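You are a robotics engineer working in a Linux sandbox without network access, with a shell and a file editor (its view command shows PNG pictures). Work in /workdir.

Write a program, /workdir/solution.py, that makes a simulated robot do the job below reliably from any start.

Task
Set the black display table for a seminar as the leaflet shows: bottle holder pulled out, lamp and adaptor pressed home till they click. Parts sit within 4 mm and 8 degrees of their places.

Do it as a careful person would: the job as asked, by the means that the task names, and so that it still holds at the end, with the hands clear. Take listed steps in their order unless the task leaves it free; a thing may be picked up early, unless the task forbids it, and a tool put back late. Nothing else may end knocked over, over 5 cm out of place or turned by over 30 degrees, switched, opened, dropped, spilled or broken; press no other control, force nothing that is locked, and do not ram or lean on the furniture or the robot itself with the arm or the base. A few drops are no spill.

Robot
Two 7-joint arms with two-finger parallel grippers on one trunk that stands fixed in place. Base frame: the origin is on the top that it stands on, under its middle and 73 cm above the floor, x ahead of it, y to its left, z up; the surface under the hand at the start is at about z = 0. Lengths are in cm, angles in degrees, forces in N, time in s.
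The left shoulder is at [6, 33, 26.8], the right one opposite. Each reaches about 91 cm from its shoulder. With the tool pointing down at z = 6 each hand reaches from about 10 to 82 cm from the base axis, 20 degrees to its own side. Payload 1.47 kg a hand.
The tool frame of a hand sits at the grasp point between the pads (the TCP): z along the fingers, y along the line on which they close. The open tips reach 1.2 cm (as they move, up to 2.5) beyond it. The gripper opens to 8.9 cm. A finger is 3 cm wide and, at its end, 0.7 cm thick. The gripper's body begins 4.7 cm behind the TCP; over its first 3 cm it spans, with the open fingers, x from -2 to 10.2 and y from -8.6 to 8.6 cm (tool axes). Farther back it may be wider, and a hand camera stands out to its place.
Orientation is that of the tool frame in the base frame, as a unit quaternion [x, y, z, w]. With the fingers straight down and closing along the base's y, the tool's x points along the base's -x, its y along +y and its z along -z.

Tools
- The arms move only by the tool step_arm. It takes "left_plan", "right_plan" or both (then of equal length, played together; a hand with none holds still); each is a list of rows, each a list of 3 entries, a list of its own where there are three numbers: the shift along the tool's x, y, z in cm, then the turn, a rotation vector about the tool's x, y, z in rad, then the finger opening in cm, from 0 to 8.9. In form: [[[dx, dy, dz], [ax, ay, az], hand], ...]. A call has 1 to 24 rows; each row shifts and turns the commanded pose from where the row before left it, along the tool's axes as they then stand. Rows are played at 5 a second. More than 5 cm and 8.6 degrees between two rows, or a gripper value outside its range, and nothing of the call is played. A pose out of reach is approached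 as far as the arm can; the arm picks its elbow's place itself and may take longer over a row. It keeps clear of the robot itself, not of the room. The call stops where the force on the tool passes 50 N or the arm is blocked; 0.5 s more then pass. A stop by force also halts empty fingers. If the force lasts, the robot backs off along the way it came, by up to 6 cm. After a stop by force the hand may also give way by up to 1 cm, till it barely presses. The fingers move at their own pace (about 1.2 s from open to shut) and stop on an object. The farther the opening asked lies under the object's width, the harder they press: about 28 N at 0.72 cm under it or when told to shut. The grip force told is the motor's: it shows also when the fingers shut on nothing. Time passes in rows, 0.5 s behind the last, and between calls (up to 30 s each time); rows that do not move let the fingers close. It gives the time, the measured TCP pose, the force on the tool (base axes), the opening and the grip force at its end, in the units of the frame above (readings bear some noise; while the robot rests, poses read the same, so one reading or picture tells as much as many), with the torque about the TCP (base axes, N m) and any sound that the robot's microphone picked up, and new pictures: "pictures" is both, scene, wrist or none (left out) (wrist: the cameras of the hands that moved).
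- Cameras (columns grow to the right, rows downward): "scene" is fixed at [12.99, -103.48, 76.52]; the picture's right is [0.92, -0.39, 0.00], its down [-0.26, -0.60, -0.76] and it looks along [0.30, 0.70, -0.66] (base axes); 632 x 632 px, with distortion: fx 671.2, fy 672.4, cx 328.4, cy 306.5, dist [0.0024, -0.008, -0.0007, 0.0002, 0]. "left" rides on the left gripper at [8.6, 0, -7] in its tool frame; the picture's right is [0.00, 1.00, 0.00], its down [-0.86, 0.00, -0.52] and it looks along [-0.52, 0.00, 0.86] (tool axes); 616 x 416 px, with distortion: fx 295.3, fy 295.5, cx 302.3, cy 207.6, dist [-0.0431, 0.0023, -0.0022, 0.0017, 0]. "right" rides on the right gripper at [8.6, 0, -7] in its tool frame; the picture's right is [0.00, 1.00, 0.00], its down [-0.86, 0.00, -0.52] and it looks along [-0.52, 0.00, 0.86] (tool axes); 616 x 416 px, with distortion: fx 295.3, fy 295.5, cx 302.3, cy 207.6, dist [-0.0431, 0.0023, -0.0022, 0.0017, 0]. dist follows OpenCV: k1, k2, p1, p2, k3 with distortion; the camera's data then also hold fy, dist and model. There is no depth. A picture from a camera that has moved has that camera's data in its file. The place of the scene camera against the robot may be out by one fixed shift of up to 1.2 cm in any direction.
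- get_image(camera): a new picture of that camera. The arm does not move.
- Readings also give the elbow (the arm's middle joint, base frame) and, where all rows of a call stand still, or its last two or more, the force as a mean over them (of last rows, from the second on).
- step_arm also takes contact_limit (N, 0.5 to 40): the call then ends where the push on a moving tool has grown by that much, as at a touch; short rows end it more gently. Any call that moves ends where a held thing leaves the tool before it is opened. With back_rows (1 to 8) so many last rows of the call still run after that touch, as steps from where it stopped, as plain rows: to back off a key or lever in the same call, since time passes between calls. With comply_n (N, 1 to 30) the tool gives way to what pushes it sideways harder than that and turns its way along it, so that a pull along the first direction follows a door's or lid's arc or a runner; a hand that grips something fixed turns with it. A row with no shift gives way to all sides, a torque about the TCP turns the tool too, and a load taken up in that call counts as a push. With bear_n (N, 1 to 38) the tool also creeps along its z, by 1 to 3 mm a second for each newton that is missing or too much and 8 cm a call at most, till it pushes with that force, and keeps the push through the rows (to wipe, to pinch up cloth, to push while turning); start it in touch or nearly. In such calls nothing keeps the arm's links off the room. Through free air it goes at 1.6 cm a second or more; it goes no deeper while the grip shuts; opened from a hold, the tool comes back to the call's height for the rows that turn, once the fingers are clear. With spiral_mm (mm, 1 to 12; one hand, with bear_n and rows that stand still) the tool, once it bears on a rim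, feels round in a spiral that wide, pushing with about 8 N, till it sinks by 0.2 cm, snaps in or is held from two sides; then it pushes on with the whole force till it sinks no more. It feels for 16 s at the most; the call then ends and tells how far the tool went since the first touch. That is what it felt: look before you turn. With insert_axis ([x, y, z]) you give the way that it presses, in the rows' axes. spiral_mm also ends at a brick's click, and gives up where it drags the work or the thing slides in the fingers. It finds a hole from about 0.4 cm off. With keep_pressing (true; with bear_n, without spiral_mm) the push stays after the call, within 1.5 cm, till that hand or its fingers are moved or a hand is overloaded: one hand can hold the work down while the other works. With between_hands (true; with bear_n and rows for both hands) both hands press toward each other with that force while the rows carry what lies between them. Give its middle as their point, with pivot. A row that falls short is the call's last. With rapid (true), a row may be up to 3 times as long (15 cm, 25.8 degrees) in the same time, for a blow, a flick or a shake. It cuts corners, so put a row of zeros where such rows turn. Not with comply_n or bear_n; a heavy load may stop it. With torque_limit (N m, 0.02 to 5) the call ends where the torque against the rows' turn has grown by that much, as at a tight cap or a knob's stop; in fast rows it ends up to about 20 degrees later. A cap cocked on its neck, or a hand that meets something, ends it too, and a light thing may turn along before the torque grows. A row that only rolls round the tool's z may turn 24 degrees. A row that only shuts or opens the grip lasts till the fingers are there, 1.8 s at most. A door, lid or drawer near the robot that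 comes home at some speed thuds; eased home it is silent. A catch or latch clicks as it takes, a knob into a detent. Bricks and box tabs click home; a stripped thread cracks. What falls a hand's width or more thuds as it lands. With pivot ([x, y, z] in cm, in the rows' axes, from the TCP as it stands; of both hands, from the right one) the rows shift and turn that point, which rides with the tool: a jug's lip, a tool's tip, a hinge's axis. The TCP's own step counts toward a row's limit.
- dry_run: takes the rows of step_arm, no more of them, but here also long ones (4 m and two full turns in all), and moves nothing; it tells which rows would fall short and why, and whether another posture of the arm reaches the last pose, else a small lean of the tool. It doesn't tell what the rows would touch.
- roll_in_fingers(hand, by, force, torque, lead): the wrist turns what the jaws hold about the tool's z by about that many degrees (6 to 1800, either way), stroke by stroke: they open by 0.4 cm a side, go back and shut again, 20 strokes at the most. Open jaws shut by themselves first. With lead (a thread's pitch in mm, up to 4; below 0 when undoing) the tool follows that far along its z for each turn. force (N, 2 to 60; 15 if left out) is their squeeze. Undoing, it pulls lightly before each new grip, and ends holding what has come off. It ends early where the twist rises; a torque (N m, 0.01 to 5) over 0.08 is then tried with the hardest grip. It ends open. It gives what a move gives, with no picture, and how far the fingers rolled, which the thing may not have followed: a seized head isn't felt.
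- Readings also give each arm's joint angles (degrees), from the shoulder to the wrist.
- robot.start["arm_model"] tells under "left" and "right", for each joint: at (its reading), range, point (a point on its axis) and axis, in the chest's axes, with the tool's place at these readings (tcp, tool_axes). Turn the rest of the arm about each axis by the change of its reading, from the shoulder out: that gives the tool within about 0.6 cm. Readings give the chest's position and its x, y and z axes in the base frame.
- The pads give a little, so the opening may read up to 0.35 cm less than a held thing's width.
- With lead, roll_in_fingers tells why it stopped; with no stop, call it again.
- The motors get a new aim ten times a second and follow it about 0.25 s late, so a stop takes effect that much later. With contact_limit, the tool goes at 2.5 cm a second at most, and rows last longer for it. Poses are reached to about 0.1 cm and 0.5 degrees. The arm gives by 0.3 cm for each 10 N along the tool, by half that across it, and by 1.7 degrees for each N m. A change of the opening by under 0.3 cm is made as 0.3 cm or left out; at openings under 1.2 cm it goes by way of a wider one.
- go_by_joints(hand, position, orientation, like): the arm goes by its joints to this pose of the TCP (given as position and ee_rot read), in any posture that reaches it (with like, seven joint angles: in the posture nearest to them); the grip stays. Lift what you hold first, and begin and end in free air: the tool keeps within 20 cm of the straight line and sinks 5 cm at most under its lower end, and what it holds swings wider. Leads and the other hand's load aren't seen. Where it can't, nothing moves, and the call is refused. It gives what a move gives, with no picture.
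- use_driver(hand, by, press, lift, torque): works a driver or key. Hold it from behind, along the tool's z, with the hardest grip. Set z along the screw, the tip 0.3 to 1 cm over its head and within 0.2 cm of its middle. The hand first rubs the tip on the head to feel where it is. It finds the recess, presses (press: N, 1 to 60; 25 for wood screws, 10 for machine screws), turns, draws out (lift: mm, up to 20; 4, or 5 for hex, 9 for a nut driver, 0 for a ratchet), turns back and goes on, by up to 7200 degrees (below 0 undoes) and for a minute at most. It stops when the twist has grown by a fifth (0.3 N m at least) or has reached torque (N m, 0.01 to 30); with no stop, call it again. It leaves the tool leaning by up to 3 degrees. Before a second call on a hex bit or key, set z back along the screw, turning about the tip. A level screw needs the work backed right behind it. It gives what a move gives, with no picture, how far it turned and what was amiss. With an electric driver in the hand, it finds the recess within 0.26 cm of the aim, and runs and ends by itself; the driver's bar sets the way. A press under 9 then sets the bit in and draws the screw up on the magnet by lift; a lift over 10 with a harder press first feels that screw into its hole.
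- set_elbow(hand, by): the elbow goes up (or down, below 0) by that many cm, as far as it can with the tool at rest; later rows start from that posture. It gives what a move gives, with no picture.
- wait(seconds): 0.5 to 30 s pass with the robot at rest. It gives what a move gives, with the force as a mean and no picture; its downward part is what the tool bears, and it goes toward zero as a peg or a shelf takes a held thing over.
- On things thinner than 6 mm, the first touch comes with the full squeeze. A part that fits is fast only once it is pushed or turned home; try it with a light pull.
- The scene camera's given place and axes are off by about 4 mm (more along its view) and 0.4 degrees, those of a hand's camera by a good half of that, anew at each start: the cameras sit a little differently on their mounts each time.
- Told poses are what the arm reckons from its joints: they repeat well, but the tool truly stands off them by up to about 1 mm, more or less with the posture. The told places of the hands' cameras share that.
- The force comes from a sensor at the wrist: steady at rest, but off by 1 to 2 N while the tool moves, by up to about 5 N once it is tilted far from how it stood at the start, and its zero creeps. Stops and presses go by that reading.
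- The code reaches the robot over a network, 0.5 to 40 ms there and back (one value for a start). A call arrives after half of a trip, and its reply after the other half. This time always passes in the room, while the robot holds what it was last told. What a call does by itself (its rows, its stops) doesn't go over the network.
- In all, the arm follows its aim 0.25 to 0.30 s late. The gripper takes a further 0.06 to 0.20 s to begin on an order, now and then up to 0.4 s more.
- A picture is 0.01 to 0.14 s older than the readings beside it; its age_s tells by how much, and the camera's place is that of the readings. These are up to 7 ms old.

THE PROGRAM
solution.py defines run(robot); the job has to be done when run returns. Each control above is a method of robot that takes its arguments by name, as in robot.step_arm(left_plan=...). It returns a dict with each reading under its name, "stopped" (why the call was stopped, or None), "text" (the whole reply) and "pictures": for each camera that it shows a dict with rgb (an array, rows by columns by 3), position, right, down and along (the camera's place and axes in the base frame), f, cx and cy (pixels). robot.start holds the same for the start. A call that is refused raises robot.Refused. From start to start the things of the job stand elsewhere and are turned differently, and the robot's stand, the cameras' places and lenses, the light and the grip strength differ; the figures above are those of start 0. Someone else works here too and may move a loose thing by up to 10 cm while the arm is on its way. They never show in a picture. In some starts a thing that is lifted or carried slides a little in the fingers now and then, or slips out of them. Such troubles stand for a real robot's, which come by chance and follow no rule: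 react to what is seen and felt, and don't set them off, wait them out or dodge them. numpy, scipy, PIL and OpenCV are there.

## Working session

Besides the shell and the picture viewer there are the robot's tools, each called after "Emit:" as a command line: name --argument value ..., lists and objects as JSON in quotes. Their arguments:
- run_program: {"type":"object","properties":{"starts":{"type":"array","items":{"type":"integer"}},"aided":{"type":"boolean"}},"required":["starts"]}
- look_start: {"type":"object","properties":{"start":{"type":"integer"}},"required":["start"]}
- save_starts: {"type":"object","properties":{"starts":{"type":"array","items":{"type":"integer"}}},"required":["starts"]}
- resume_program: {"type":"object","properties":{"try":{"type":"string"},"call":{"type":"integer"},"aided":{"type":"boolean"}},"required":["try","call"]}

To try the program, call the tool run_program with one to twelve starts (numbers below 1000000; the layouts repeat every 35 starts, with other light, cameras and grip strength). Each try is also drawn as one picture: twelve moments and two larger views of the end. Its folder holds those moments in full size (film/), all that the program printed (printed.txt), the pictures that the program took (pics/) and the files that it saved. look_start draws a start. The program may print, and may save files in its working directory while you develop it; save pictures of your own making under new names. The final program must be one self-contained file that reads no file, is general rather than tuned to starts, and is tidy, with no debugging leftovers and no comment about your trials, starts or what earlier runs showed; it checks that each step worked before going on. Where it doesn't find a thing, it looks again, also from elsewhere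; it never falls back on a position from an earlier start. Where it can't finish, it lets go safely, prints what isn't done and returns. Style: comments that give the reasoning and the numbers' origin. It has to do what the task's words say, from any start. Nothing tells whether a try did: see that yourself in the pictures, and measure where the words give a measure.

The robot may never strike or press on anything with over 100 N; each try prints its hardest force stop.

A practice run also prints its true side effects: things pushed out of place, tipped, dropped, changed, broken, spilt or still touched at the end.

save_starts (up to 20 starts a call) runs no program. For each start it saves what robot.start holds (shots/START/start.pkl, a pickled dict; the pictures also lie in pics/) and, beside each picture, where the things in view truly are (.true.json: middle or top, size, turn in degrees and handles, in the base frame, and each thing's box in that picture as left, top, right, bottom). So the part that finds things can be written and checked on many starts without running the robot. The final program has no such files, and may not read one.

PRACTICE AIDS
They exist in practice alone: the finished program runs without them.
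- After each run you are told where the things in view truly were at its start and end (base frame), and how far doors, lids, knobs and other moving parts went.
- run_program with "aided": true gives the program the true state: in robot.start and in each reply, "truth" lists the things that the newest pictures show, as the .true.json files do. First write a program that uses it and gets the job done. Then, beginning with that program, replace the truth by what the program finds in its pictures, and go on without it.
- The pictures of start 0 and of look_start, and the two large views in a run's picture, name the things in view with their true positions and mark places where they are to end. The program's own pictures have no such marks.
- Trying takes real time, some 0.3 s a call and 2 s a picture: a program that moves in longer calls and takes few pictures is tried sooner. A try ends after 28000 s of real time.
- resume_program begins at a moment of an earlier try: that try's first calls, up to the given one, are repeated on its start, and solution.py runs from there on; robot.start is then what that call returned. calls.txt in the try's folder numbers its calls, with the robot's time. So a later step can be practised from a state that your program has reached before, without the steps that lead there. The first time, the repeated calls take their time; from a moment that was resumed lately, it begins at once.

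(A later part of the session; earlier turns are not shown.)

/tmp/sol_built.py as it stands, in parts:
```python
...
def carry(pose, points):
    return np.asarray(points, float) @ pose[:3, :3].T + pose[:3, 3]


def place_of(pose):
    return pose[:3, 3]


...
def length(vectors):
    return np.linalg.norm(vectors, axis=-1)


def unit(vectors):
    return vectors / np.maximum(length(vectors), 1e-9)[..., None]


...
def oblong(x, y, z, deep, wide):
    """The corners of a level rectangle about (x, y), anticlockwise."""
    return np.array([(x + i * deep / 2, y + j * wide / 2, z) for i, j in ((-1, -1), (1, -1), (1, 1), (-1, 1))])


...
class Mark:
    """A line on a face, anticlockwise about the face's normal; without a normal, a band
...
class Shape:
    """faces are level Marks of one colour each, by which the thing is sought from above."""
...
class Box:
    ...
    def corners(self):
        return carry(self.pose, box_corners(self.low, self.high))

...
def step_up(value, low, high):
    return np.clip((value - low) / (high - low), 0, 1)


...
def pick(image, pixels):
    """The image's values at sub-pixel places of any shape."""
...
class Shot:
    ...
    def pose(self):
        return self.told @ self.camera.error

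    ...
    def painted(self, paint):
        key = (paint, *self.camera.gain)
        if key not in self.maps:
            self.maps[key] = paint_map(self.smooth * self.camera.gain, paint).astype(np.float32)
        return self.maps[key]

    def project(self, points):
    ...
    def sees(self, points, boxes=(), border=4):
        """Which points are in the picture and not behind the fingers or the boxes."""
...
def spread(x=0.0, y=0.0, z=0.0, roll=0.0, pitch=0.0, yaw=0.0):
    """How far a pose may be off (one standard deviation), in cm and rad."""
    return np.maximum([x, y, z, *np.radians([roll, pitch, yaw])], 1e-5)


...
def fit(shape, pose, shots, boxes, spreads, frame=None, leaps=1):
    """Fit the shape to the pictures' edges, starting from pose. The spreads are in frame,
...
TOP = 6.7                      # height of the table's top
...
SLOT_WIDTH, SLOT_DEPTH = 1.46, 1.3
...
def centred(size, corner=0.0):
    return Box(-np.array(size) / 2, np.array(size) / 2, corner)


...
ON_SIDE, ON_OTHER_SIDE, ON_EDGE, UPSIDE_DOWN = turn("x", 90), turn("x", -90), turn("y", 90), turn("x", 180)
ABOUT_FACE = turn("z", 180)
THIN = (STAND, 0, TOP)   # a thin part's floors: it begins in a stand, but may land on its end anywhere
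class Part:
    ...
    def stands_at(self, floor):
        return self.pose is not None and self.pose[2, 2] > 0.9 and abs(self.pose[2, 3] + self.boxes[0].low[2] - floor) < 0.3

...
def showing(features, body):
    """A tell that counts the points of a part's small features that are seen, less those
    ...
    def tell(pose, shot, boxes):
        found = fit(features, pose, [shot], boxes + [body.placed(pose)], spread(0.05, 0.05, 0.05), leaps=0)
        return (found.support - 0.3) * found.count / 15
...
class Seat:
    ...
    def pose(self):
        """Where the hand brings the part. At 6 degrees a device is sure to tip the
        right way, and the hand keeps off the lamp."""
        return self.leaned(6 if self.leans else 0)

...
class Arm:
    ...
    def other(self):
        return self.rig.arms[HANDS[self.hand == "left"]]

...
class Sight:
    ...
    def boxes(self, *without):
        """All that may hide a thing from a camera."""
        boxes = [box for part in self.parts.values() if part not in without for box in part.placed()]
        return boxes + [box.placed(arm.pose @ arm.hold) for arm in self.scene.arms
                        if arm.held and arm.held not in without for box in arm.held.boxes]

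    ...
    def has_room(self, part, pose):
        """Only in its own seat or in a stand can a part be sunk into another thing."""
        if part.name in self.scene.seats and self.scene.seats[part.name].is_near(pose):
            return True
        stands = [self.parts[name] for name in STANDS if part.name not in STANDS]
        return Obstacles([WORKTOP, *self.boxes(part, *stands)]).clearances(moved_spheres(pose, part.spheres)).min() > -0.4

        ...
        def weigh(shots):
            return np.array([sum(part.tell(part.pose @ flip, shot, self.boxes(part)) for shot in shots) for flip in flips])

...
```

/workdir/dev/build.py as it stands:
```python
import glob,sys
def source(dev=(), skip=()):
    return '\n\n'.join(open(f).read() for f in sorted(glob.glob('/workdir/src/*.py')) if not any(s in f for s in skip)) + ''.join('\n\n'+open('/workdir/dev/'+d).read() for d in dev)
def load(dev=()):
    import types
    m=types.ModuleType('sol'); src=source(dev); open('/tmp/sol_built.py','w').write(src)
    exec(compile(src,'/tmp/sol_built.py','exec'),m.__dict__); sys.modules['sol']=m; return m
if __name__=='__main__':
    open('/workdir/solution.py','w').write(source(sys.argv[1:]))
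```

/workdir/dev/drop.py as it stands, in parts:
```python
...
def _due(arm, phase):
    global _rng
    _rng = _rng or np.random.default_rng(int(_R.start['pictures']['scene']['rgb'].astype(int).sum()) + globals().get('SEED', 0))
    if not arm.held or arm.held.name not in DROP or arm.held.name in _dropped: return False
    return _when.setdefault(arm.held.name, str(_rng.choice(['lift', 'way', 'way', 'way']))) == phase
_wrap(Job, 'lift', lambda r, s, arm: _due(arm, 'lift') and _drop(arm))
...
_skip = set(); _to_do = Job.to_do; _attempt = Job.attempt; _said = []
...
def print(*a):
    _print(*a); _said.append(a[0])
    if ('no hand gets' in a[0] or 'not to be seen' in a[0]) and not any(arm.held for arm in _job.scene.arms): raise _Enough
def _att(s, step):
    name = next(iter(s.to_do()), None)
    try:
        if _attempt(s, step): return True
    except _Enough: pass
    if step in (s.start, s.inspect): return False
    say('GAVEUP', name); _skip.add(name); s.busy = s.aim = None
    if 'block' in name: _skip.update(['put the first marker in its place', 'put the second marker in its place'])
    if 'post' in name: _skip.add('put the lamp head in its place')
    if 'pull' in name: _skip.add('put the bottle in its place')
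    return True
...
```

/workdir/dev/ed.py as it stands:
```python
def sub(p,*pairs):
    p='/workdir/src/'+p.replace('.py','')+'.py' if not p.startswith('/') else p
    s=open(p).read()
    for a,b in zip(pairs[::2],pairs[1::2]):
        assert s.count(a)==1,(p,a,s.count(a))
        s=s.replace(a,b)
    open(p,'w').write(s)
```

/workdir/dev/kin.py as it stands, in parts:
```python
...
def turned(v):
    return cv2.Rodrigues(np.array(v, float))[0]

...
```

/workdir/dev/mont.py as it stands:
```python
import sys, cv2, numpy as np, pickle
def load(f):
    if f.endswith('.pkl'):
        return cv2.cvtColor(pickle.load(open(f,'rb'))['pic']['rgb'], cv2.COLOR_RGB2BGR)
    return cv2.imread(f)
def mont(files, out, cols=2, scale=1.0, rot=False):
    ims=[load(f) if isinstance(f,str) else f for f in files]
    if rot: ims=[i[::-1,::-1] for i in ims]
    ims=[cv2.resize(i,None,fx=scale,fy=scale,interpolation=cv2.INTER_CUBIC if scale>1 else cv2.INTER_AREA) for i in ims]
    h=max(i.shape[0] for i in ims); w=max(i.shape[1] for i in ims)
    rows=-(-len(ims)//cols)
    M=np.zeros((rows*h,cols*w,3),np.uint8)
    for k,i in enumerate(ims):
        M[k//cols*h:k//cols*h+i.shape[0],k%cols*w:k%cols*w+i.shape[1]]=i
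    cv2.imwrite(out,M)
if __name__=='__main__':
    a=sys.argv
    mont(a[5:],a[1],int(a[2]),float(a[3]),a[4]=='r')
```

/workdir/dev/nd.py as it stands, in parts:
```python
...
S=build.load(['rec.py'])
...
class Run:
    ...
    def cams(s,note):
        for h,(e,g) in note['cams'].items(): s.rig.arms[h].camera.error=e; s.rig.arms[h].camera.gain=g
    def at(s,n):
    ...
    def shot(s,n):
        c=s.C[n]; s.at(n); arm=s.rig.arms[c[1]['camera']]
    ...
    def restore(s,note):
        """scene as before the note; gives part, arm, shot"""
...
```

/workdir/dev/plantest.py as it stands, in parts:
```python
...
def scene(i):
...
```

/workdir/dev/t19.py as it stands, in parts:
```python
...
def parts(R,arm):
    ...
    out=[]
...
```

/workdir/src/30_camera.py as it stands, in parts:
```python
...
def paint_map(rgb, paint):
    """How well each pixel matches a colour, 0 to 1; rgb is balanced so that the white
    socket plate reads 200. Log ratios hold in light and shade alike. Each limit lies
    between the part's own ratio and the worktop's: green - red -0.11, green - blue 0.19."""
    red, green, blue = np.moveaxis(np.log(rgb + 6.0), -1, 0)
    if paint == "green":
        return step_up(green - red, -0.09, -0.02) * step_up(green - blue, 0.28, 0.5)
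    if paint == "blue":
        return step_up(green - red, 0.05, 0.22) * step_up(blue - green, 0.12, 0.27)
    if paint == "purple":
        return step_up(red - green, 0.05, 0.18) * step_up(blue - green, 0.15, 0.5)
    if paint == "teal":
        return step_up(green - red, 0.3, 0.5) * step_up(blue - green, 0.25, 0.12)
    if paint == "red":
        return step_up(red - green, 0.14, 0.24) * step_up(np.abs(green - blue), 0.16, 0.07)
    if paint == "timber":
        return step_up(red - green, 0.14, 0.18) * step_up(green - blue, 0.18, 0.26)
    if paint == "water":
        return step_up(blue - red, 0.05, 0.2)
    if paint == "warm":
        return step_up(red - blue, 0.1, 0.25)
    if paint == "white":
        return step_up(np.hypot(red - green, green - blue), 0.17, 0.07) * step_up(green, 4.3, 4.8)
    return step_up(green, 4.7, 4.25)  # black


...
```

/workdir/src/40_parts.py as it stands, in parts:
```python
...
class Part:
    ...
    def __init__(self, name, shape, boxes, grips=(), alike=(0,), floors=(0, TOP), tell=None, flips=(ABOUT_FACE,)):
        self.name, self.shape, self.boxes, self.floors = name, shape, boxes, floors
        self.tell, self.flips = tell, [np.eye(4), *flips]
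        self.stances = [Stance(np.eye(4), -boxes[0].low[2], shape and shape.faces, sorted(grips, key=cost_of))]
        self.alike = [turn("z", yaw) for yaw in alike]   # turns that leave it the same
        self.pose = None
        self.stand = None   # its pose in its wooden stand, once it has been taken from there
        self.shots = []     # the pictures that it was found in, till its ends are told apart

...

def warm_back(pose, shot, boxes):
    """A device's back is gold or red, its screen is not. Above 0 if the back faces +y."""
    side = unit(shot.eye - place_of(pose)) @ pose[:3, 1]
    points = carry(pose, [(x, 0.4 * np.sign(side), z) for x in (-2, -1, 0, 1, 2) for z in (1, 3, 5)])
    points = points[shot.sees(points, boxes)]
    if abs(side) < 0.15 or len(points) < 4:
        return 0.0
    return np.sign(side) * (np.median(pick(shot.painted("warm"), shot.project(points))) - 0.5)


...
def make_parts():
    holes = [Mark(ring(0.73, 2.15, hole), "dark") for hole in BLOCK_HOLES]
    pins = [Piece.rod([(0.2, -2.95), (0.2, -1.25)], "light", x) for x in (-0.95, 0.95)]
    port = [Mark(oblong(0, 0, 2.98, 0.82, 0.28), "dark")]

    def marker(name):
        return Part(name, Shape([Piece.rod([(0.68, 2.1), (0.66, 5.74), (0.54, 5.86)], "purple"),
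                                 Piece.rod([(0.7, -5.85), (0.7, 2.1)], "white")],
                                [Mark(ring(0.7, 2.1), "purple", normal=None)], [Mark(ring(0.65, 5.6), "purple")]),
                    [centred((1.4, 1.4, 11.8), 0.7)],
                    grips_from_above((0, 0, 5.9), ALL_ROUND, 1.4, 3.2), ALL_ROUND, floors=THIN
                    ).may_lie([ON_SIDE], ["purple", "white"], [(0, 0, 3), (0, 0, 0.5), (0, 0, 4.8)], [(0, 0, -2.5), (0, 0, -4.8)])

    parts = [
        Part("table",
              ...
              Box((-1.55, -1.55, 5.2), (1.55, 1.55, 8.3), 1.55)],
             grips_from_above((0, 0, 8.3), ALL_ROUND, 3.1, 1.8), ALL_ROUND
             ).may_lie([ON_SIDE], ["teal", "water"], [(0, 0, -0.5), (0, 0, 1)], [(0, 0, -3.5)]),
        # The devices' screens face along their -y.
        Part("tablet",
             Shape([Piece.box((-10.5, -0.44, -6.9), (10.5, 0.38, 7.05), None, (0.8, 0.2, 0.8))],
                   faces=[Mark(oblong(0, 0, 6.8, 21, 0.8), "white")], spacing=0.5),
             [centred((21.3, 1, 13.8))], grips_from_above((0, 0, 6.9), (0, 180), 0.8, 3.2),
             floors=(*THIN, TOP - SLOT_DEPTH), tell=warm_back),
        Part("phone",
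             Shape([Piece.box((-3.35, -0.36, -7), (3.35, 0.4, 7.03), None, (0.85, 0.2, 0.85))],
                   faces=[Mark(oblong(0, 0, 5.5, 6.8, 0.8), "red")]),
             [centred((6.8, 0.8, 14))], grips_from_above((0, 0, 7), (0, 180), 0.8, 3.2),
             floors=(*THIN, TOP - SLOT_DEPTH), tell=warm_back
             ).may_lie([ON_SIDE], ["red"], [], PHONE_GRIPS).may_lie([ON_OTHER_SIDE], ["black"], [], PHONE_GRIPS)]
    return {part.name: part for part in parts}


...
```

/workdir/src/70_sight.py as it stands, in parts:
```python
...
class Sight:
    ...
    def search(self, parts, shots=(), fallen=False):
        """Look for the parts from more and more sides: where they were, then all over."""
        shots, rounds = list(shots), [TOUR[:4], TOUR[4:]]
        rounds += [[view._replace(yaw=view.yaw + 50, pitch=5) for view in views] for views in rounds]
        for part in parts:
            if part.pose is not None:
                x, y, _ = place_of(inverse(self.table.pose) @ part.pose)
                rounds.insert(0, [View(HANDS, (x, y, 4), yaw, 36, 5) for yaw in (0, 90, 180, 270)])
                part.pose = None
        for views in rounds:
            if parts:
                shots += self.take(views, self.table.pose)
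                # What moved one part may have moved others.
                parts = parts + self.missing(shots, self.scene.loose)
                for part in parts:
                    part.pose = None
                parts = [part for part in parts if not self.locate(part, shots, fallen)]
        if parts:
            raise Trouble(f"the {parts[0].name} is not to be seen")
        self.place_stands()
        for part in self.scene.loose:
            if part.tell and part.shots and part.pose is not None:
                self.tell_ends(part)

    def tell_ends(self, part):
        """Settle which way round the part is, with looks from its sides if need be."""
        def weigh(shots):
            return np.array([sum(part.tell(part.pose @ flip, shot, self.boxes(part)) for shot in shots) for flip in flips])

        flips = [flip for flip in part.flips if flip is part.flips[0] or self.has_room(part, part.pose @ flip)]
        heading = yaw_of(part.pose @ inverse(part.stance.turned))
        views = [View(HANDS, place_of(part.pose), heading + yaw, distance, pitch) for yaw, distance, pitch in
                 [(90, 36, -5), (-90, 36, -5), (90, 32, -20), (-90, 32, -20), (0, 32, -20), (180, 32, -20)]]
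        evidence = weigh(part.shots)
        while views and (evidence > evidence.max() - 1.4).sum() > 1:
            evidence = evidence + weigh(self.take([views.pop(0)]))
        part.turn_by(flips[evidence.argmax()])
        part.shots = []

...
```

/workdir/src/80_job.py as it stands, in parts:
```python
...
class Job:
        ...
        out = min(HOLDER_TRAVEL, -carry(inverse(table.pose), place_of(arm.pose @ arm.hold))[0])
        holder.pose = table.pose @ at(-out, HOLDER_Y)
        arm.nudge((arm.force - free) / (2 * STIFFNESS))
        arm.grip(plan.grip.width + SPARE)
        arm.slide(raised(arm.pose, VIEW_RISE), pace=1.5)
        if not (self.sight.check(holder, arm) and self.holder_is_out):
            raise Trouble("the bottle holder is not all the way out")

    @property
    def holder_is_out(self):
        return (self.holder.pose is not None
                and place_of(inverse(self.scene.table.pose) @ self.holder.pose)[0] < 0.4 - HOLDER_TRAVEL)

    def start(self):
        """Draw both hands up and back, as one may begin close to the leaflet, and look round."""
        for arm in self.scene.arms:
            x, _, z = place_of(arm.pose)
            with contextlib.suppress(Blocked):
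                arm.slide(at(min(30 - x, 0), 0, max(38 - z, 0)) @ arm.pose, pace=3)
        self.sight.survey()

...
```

View /workdir/v/a.png

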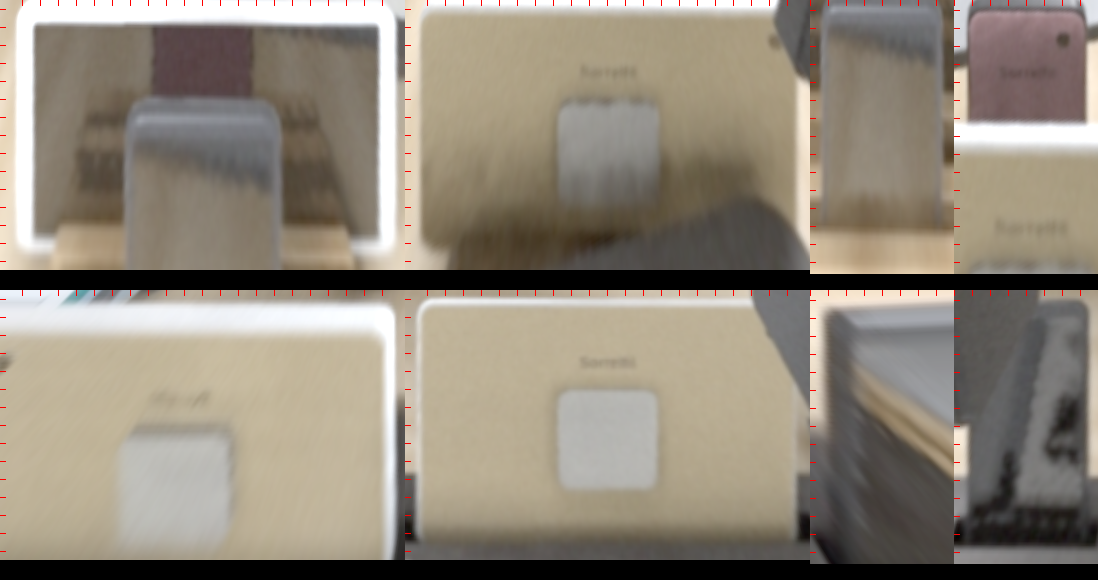

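```bash
cd /workdir/dev; export OMP_NUM_THREADS=1 OPENBLAS_NUM_THREADS=1; python3 - <<'EOF'
from ed import sub
sub('40_parts',
'''def warm_back(pose, shot, boxes):
    """A device's back is gold or red, its screen is not. Above 0 if the back faces +y."""
    side = unit(shot.eye - place_of(pose)) @ pose[:3, 1]
    points = carry(pose, [(x, 0.4 * np.sign(side), z) for x in (-2, -1, 0, 1, 2) for z in (1, 3, 5)])
    points = points[shot.sees(points, boxes)]
    if abs(side) < 0.15 or len(points) < 4:
        return 0.0
    return np.sign(side) * (np.median(pick(shot.painted("warm"), shot.project(points))) - 0.5)
''','''def red_back(pose, shot, boxes):
    """The phone's back is red. At a glancing angle it only mirrors the room, as its screen does."""
    side = unit(shot.eye - place_of(pose)) @ pose[:3, 1]
    points = carry(pose, [(x, 0.4 * np.sign(side), z) for x in (-2, -1, 0, 1, 2) for z in (-3, -1, 1, 3, 5)])
    points = points[shot.sees(points, boxes)]
    if abs(side) < 0.4 or len(points) < 4:
        return 0.0
    return np.sign(side) * (np.percentile(pick(shot.painted("red"), shot.project(points)), 70) - 0.4)
''',
'''    port = [Mark(oblong(0, 0, 2.98, 0.82, 0.28), "dark")]
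''','''    port = [Mark(oblong(0, 0, 2.98, 0.82, 0.28), "dark")]
    # The tablet's screen lies in a white frame, which its back has not.
    screen = [Mark([(x, -0.44, -5 * np.sign(x)), (x, -0.44, 5 * np.sign(x))], "dark", (0, -1, 0), closed=False) for x in (-9.6, 9.6)]
''',
'''floors=(*THIN, TOP - SLOT_DEPTH), tell=warm_back),''','''floors=(*THIN, TOP - SLOT_DEPTH), tell=showing(Shape(marks=screen), centred((19, 0.2, 12)))),''',
'''floors=(*THIN, TOP - SLOT_DEPTH), tell=warm_back
''','''floors=(*THIN, TOP - SLOT_DEPTH), tell=red_back, flips=[ABOUT_FACE, UPSIDE_DOWN, UPSIDE_DOWN @ ABOUT_FACE]
''',
'''        self.stand = None   # its pose in its wooden stand, once it has been taken from there
''','''        self.lost = None    # its pose when it was last lost sight of
        self.stand = None   # its pose in its wooden stand, once it has been taken from there
''',
'''    @property
    def stance(self):
        return max(self.stances, key=lambda stance: max(
            (self.pose @ alike)[2, :3] @ stance.turned[2, :3] for alike in self.alike))
''','''    def likeness(self, pose, stance):
        """The cosine of the angle by which the pose is tilted out of the stance."""
        return max((pose @ alike)[2, :3] @ stance.turned[2, :3] for alike in self.alike)

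    @property
    def stance(self):
        return max(self.stances, key=functools.partial(self.likeness, self.pose))

    def strayed(self, pose):
        """How far across the bench its foot would have gone since it was lost, from 0 to 1 for 10 cm."""
        if self.lost is None:
            return 0.0
        foot = self.boxes[0].corners[::2]
        return min(1.0, *(length((carry(pose @ alike, foot) - carry(self.lost, foot))[:, :2]).mean() / 10 for alike in self.alike))
''')
sub('30_camera','''    if paint == "warm":
        return step_up(red - blue, 0.1, 0.25)
''','')
sub('70_sight',
'''                part.pose = None
        for views in rounds:''','''                part.pose, part.lost = None, part.pose
        for views in rounds:''',
'''        flips = [flip for flip in part.flips if flip is part.flips[0] or self.has_room(part, part.pose @ flip)]
''','''        flips = [flip for flip in part.flips if flip is part.flips[0] or (
            self.has_room(part, part.pose @ flip) and any(part.likeness(part.pose @ flip, stance) > 0.7 for stance in part.stances))]
''',
'''        evidence = weigh(part.shots)
''','''        # A part that falls or topples tends to leave its foot where it was.
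        evidence = weigh(part.shots) - [part.strayed(part.pose @ flip) for flip in flips]
''')
EOF
cat > t35.py <<'EOF'
"""the devices' tells on all pictures before they are taken"""
from nd import *
rows=[]
for d in sorted(glob.glob('/workdir/runs/02[01]_*')+glob.glob('/workdir/runs/01[89]_*')):
    R=Run(d); sc=R.sc
    for name in ('tablet','phone'):
        ns=[x for x in R.notes if x['part']==name]
        if not ns: continue
        tot=0
        for n in R.pics:
            if R.C[n][1]['camera']=='scene' or n>ns[0]['n']+40: continue
            note=next((x for x in R.notes if x['n']>=n),R.notes[-1]); R.cams(note)
            for k,p in note['poses'].items(): sc.parts[k].pose=p
            part=sc.parts[name]
            if part.pose is None or not part.stands_at(S.STAND): continue
            P=part.pose if part.pose[1,1]>0 else part.pose@S.ABOUT_FACE
            s=R.shot(n); side=S.unit(s.eye-S.place_of(P))@P[:3,1]; b=R.si.boxes(part)
            e=part.tell(P,s,b)-part.tell(P@S.ABOUT_FACE,s,b)
            if e: rows.append((name,side,e,d[-8:],n))
            if n<R.notes[0]['n']-6: tot+=e
        print(d[-8:],name,round(tot,1),end='; ')
print()
for name in ('tablet','phone'):
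  for lo,hi in ((0,.3),(.3,.4),(.4,.5),(.5,.6),(.6,1)):
    for sg in (1,-1):
        r=[x for x in rows if x[0]==name and lo<=sg*x[1]<hi]
        if r: print(name,'back  ' if sg>0 else 'screen',lo,len(r),np.percentile([x[2] for x in r],[0,5,50,100]).round(2))
EOF
python3 t35.py
```

```text
_start55 tablet 3.9; _start55 phone 3.6; _start71 tablet 0.1; _start71 phone 3.6; _start80 tablet 7.7; _start80 phone 1.2; start137 tablet 3.2; start137 phone 3.6; start150 tablet 8.0; start150 phone 1.2; start102 tablet 3.0; start102 phone 3.6; _start52 tablet 0.4; _start52 phone 3.6; _start88 tablet 4.2; _start88 phone 3.6; start188 tablet 1.3; start188 phone 2.0; start189 tablet 8.6; start189 phone 3.2; start190 tablet 3.3; start190 phone 3.6; start191 tablet 2.5; start191 phone 1.2; start194 tablet 1.1; start194 phone 2.4; start196 tablet 2.3; start196 phone 1.2; start197 tablet 4.0; start197 phone 2.4; start198 tablet 4.3; start198 phone 4.8; start199 tablet 3.0; start199 phone 1.2; start200 tablet 4.0; start200 phone 2.4; start202 tablet 4.9; start202 phone 6.0; start203 tablet 2.3; start203 phone 3.6; 
tablet back   0 39 [-0.8  -0.14  0.4   0.93]
tablet screen 0 2 [0.98 0.99 1.07 1.17]
tablet back   0.3 86 [-1.54 -1.54  0.62  1.32]
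tablet screen 0.3 3 [1.54 1.6  2.1  2.85]
tablet back   0.4 59 [-1.54 -0.99  0.62  1.32]
tablet screen 0.4 3 [2.24 2.26 2.43 3.08]
tablet back   0.5 38 [-1.54 -1.54  0.65  1.26]
tablet screen 0.5 4 [1.54 1.6  2.52 3.08]
tablet back   0.6 185 [-1.29  0.06  0.4   1.25]
tablet screen 0.6 4 [1.54 1.54 2.19 2.89]
phone back   0.4 54 [-0.8  1.2  1.2  1.2]
phone screen 0.4 7 [0.8 0.8 0.8 0.8]
phone back   0.5 38 [-0.8  1.2  1.2  1.2]
phone screen 0.5 4 [0.8 0.8 0.8 0.8]
phone back   0.6 58 [-0.8 -0.8  1.2  1.2]
phone screen 0.6 1 [0.8 0.8 0.8 0.8]
```

```bash
cd /workdir/dev; export OMP_NUM_THREADS=1 OPENBLAS_NUM_THREADS=1; cat > t36.py <<'EOF'
from nd import *
data=[]
for d in sorted(glob.glob('/workdir/runs/021_*'))[:6]:
    R=Run(d); sc=R.sc; note=[x for x in R.notes if x['part']=='tablet'][1]; R.restore(note); P=sc.parts['tablet'].pose
    R.restore(R.notes[0]); b=R.si.boxes(sc.parts['tablet'])
    data.append((P,[R.shot(n) for n in R.pics if n<56],b))
for y in (.4,.5,.6,.7):
  for z in (-1,-.8,-.6):
    sh=S.Shape(marks=[S.Mark(S.carry(S.at(0,y,z)@S.ON_OTHER_SIDE,S.oblong(0,0,0,5.55,5.55)),'white',(0,1,0))])
    print(y,z,[round(S.fit(sh,P,shots,b,S.spread(.05,.05,.05),leaps=0).support,2) for P,shots,b in data])
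EOF
python3 t36.py
```

```text
0.4 -1 [0.38, 0.48, 0.34, 0.32, 0.66, 0.32]
0.4 -0.8 [0.4, 0.51, 0.34, 0.32, 0.7, 0.34]
0.4 -0.6 [0.39, 0.52, 0.34, 0.34, 0.7, 0.34]
0.5 -1 [0.38, 0.49, 0.34, 0.32, 0.67, 0.33]
0.5 -0.8 [0.39, 0.5, 0.34, 0.32, 0.7, 0.34]
0.5 -0.6 [0.39, 0.51, 0.34, 0.33, 0.7, 0.35]
0.6 -1 [0.38, 0.49, 0.34, 0.31, 0.67, 0.34]
0.6 -0.8 [0.39, 0.5, 0.34, 0.32, 0.7, 0.34]
0.6 -0.6 [0.39, 0.52, 0.34, 0.33, 0.7, 0.35]
0.7 -1 [0.36, 0.49, 0.34, 0.28, 0.68, 0.34]
0.7 -0.8 [0.38, 0.5, 0.34, 0.33, 0.7, 0.35]
0.7 -0.6 [0.37, 0.51, 0.34, 0.33, 0.7, 0.35]
```

```bash
cd /workdir/dev; export OMP_NUM_THREADS=1 OPENBLAS_NUM_THREADS=1; sed -i "s/,'white',(0,1,0)/,None,(0,1,0)/; s/for z in (-1,-.8,-.6)/for z in (-.8,)/" t36.py; python3 t36.py; python3 - <<'EOF'
from ed import sub
sub('40_parts',
'''    # The tablet's screen lies in a white frame, which its back has not.
    screen = [Mark([(x, -0.44, -5 * np.sign(x)), (x, -0.44, 5 * np.sign(x))], "dark", (0, -1, 0), closed=False) for x in (-9.6, 9.6)]
''','''    # The tablet has its screen in a white frame on one side, and a grey pad on the other.
    sides = [Mark(carry(ON_SIDE, oblong(0, 0, 0.44, 19.2, 12)), "dark", (0, -1, 0)),
             Mark(carry(ON_OTHER_SIDE, oblong(0, 0.75, 0.5, 5.55, 5.55)), None, (0, 1, 0))]
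''','Shape(marks=screen)','Shape(marks=sides)')
EOF
python3 t35.py | cut -c1-900
```

```text
0.4 -0.8 [0.79, 0.75, 0.78, 0.82, 0.89, 0.78]
0.5 -0.8 [0.78, 0.75, 0.78, 0.82, 0.89, 0.77]
0.6 -0.8 [0.77, 0.76, 0.79, 0.82, 0.89, 0.76]
0.7 -0.8 [0.78, 0.77, 0.78, 0.82, 0.89, 0.78]
_start55 tablet 13.3; _start55 phone 3.6; _start71 tablet 12.9; _start71 phone 3.6; _start80 tablet 15.9; _start80 phone 1.2; start137 tablet 20.7; start137 phone 3.6; start150 tablet 14.8; start150 phone 1.2; start102 tablet 19.2; start102 phone 3.6; _start52 tablet 17.9; _start52 phone 3.6; _start88 tablet 18.2; _start88 phone 3.6; start188 tablet 6.8; start188 phone 2.0; start189 tablet 32.9; start189 phone 3.2; start190 tablet 18.5; start190 phone 3.6; start191 tablet 8.0; start191 phone 1.2; start194 tablet 13.0; start194 phone 2.4; start196 tablet 7.8; start196 phone 1.2; start197 tablet 14.9; start197 phone 2.4; start198 tablet 17.0; start198 phone 4.8; start199 tablet 13.2; start199 phone 1.2; start200 tablet 11.9; start200 phone 2.4; start202 tablet 31.4; start202 phone 6.0; start203 tablet 17.8; start203 phone 3.6; 
tablet back   0 47 [-2.71 -1.79  0.4   3.43]
tablet screen 0 5 [0.28 0.32 1.12 3.15]
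tablet back   0.3 89 [-0.72  0.35  2.92  5.07]
tablet screen 0.3 3 [2.33 2.6  4.96 5.46]
tablet back   0.4 59 [-1.13 -0.01  2.16  5.77]
tablet screen 0.4 3 [5.37 5.45 6.22 7.12]
tablet back   0.5 48 [-0.32 -0.04  1.54  5.49]
tablet screen 0.5 4 [4.47 4.5  5.76 6.95]
tablet back   0.6 221 [-1.5   0.1   0.86  5.2 ]
tablet screen 0.6 4 [2.31 2.32 4.29 6.3 ]
phone back   0.4 54 [-0.8  1.2  1.2  1.2]
phone screen 0.4 7 [0.8 0.8 0.8 0.8]
phone back   0.5 38 [-0.8  1.2  1.2  1.2]
phone screen 0.5 4 [0.8 0.8 0.8 0.8]
phone back   0.6 58 [-0.8 -0.8  1.2  1.2]
phone screen 0.6 1 [0.8 0.8 0.8 0.8]
```

```bash
cd /workdir/dev; python3 - <<'EOF'
from ed import sub
sub('/workdir/dev/drop.py',"_skip.add(name); s.busy = s.aim = None\n","_skip.add(name); s.busy = s.aim = None\n    for p in [p for p in s.scene.loose if p.pose is None]: s.scene.loose.remove(p); _skip.add(f'put the {p.name} in its place')\n",
"['lift', 'way', 'way', 'way']","['lift', 'way']")
EOF
cd ..; python3 dev/build.py rec.py spy.py drop.py
```

```text
(no output)
```

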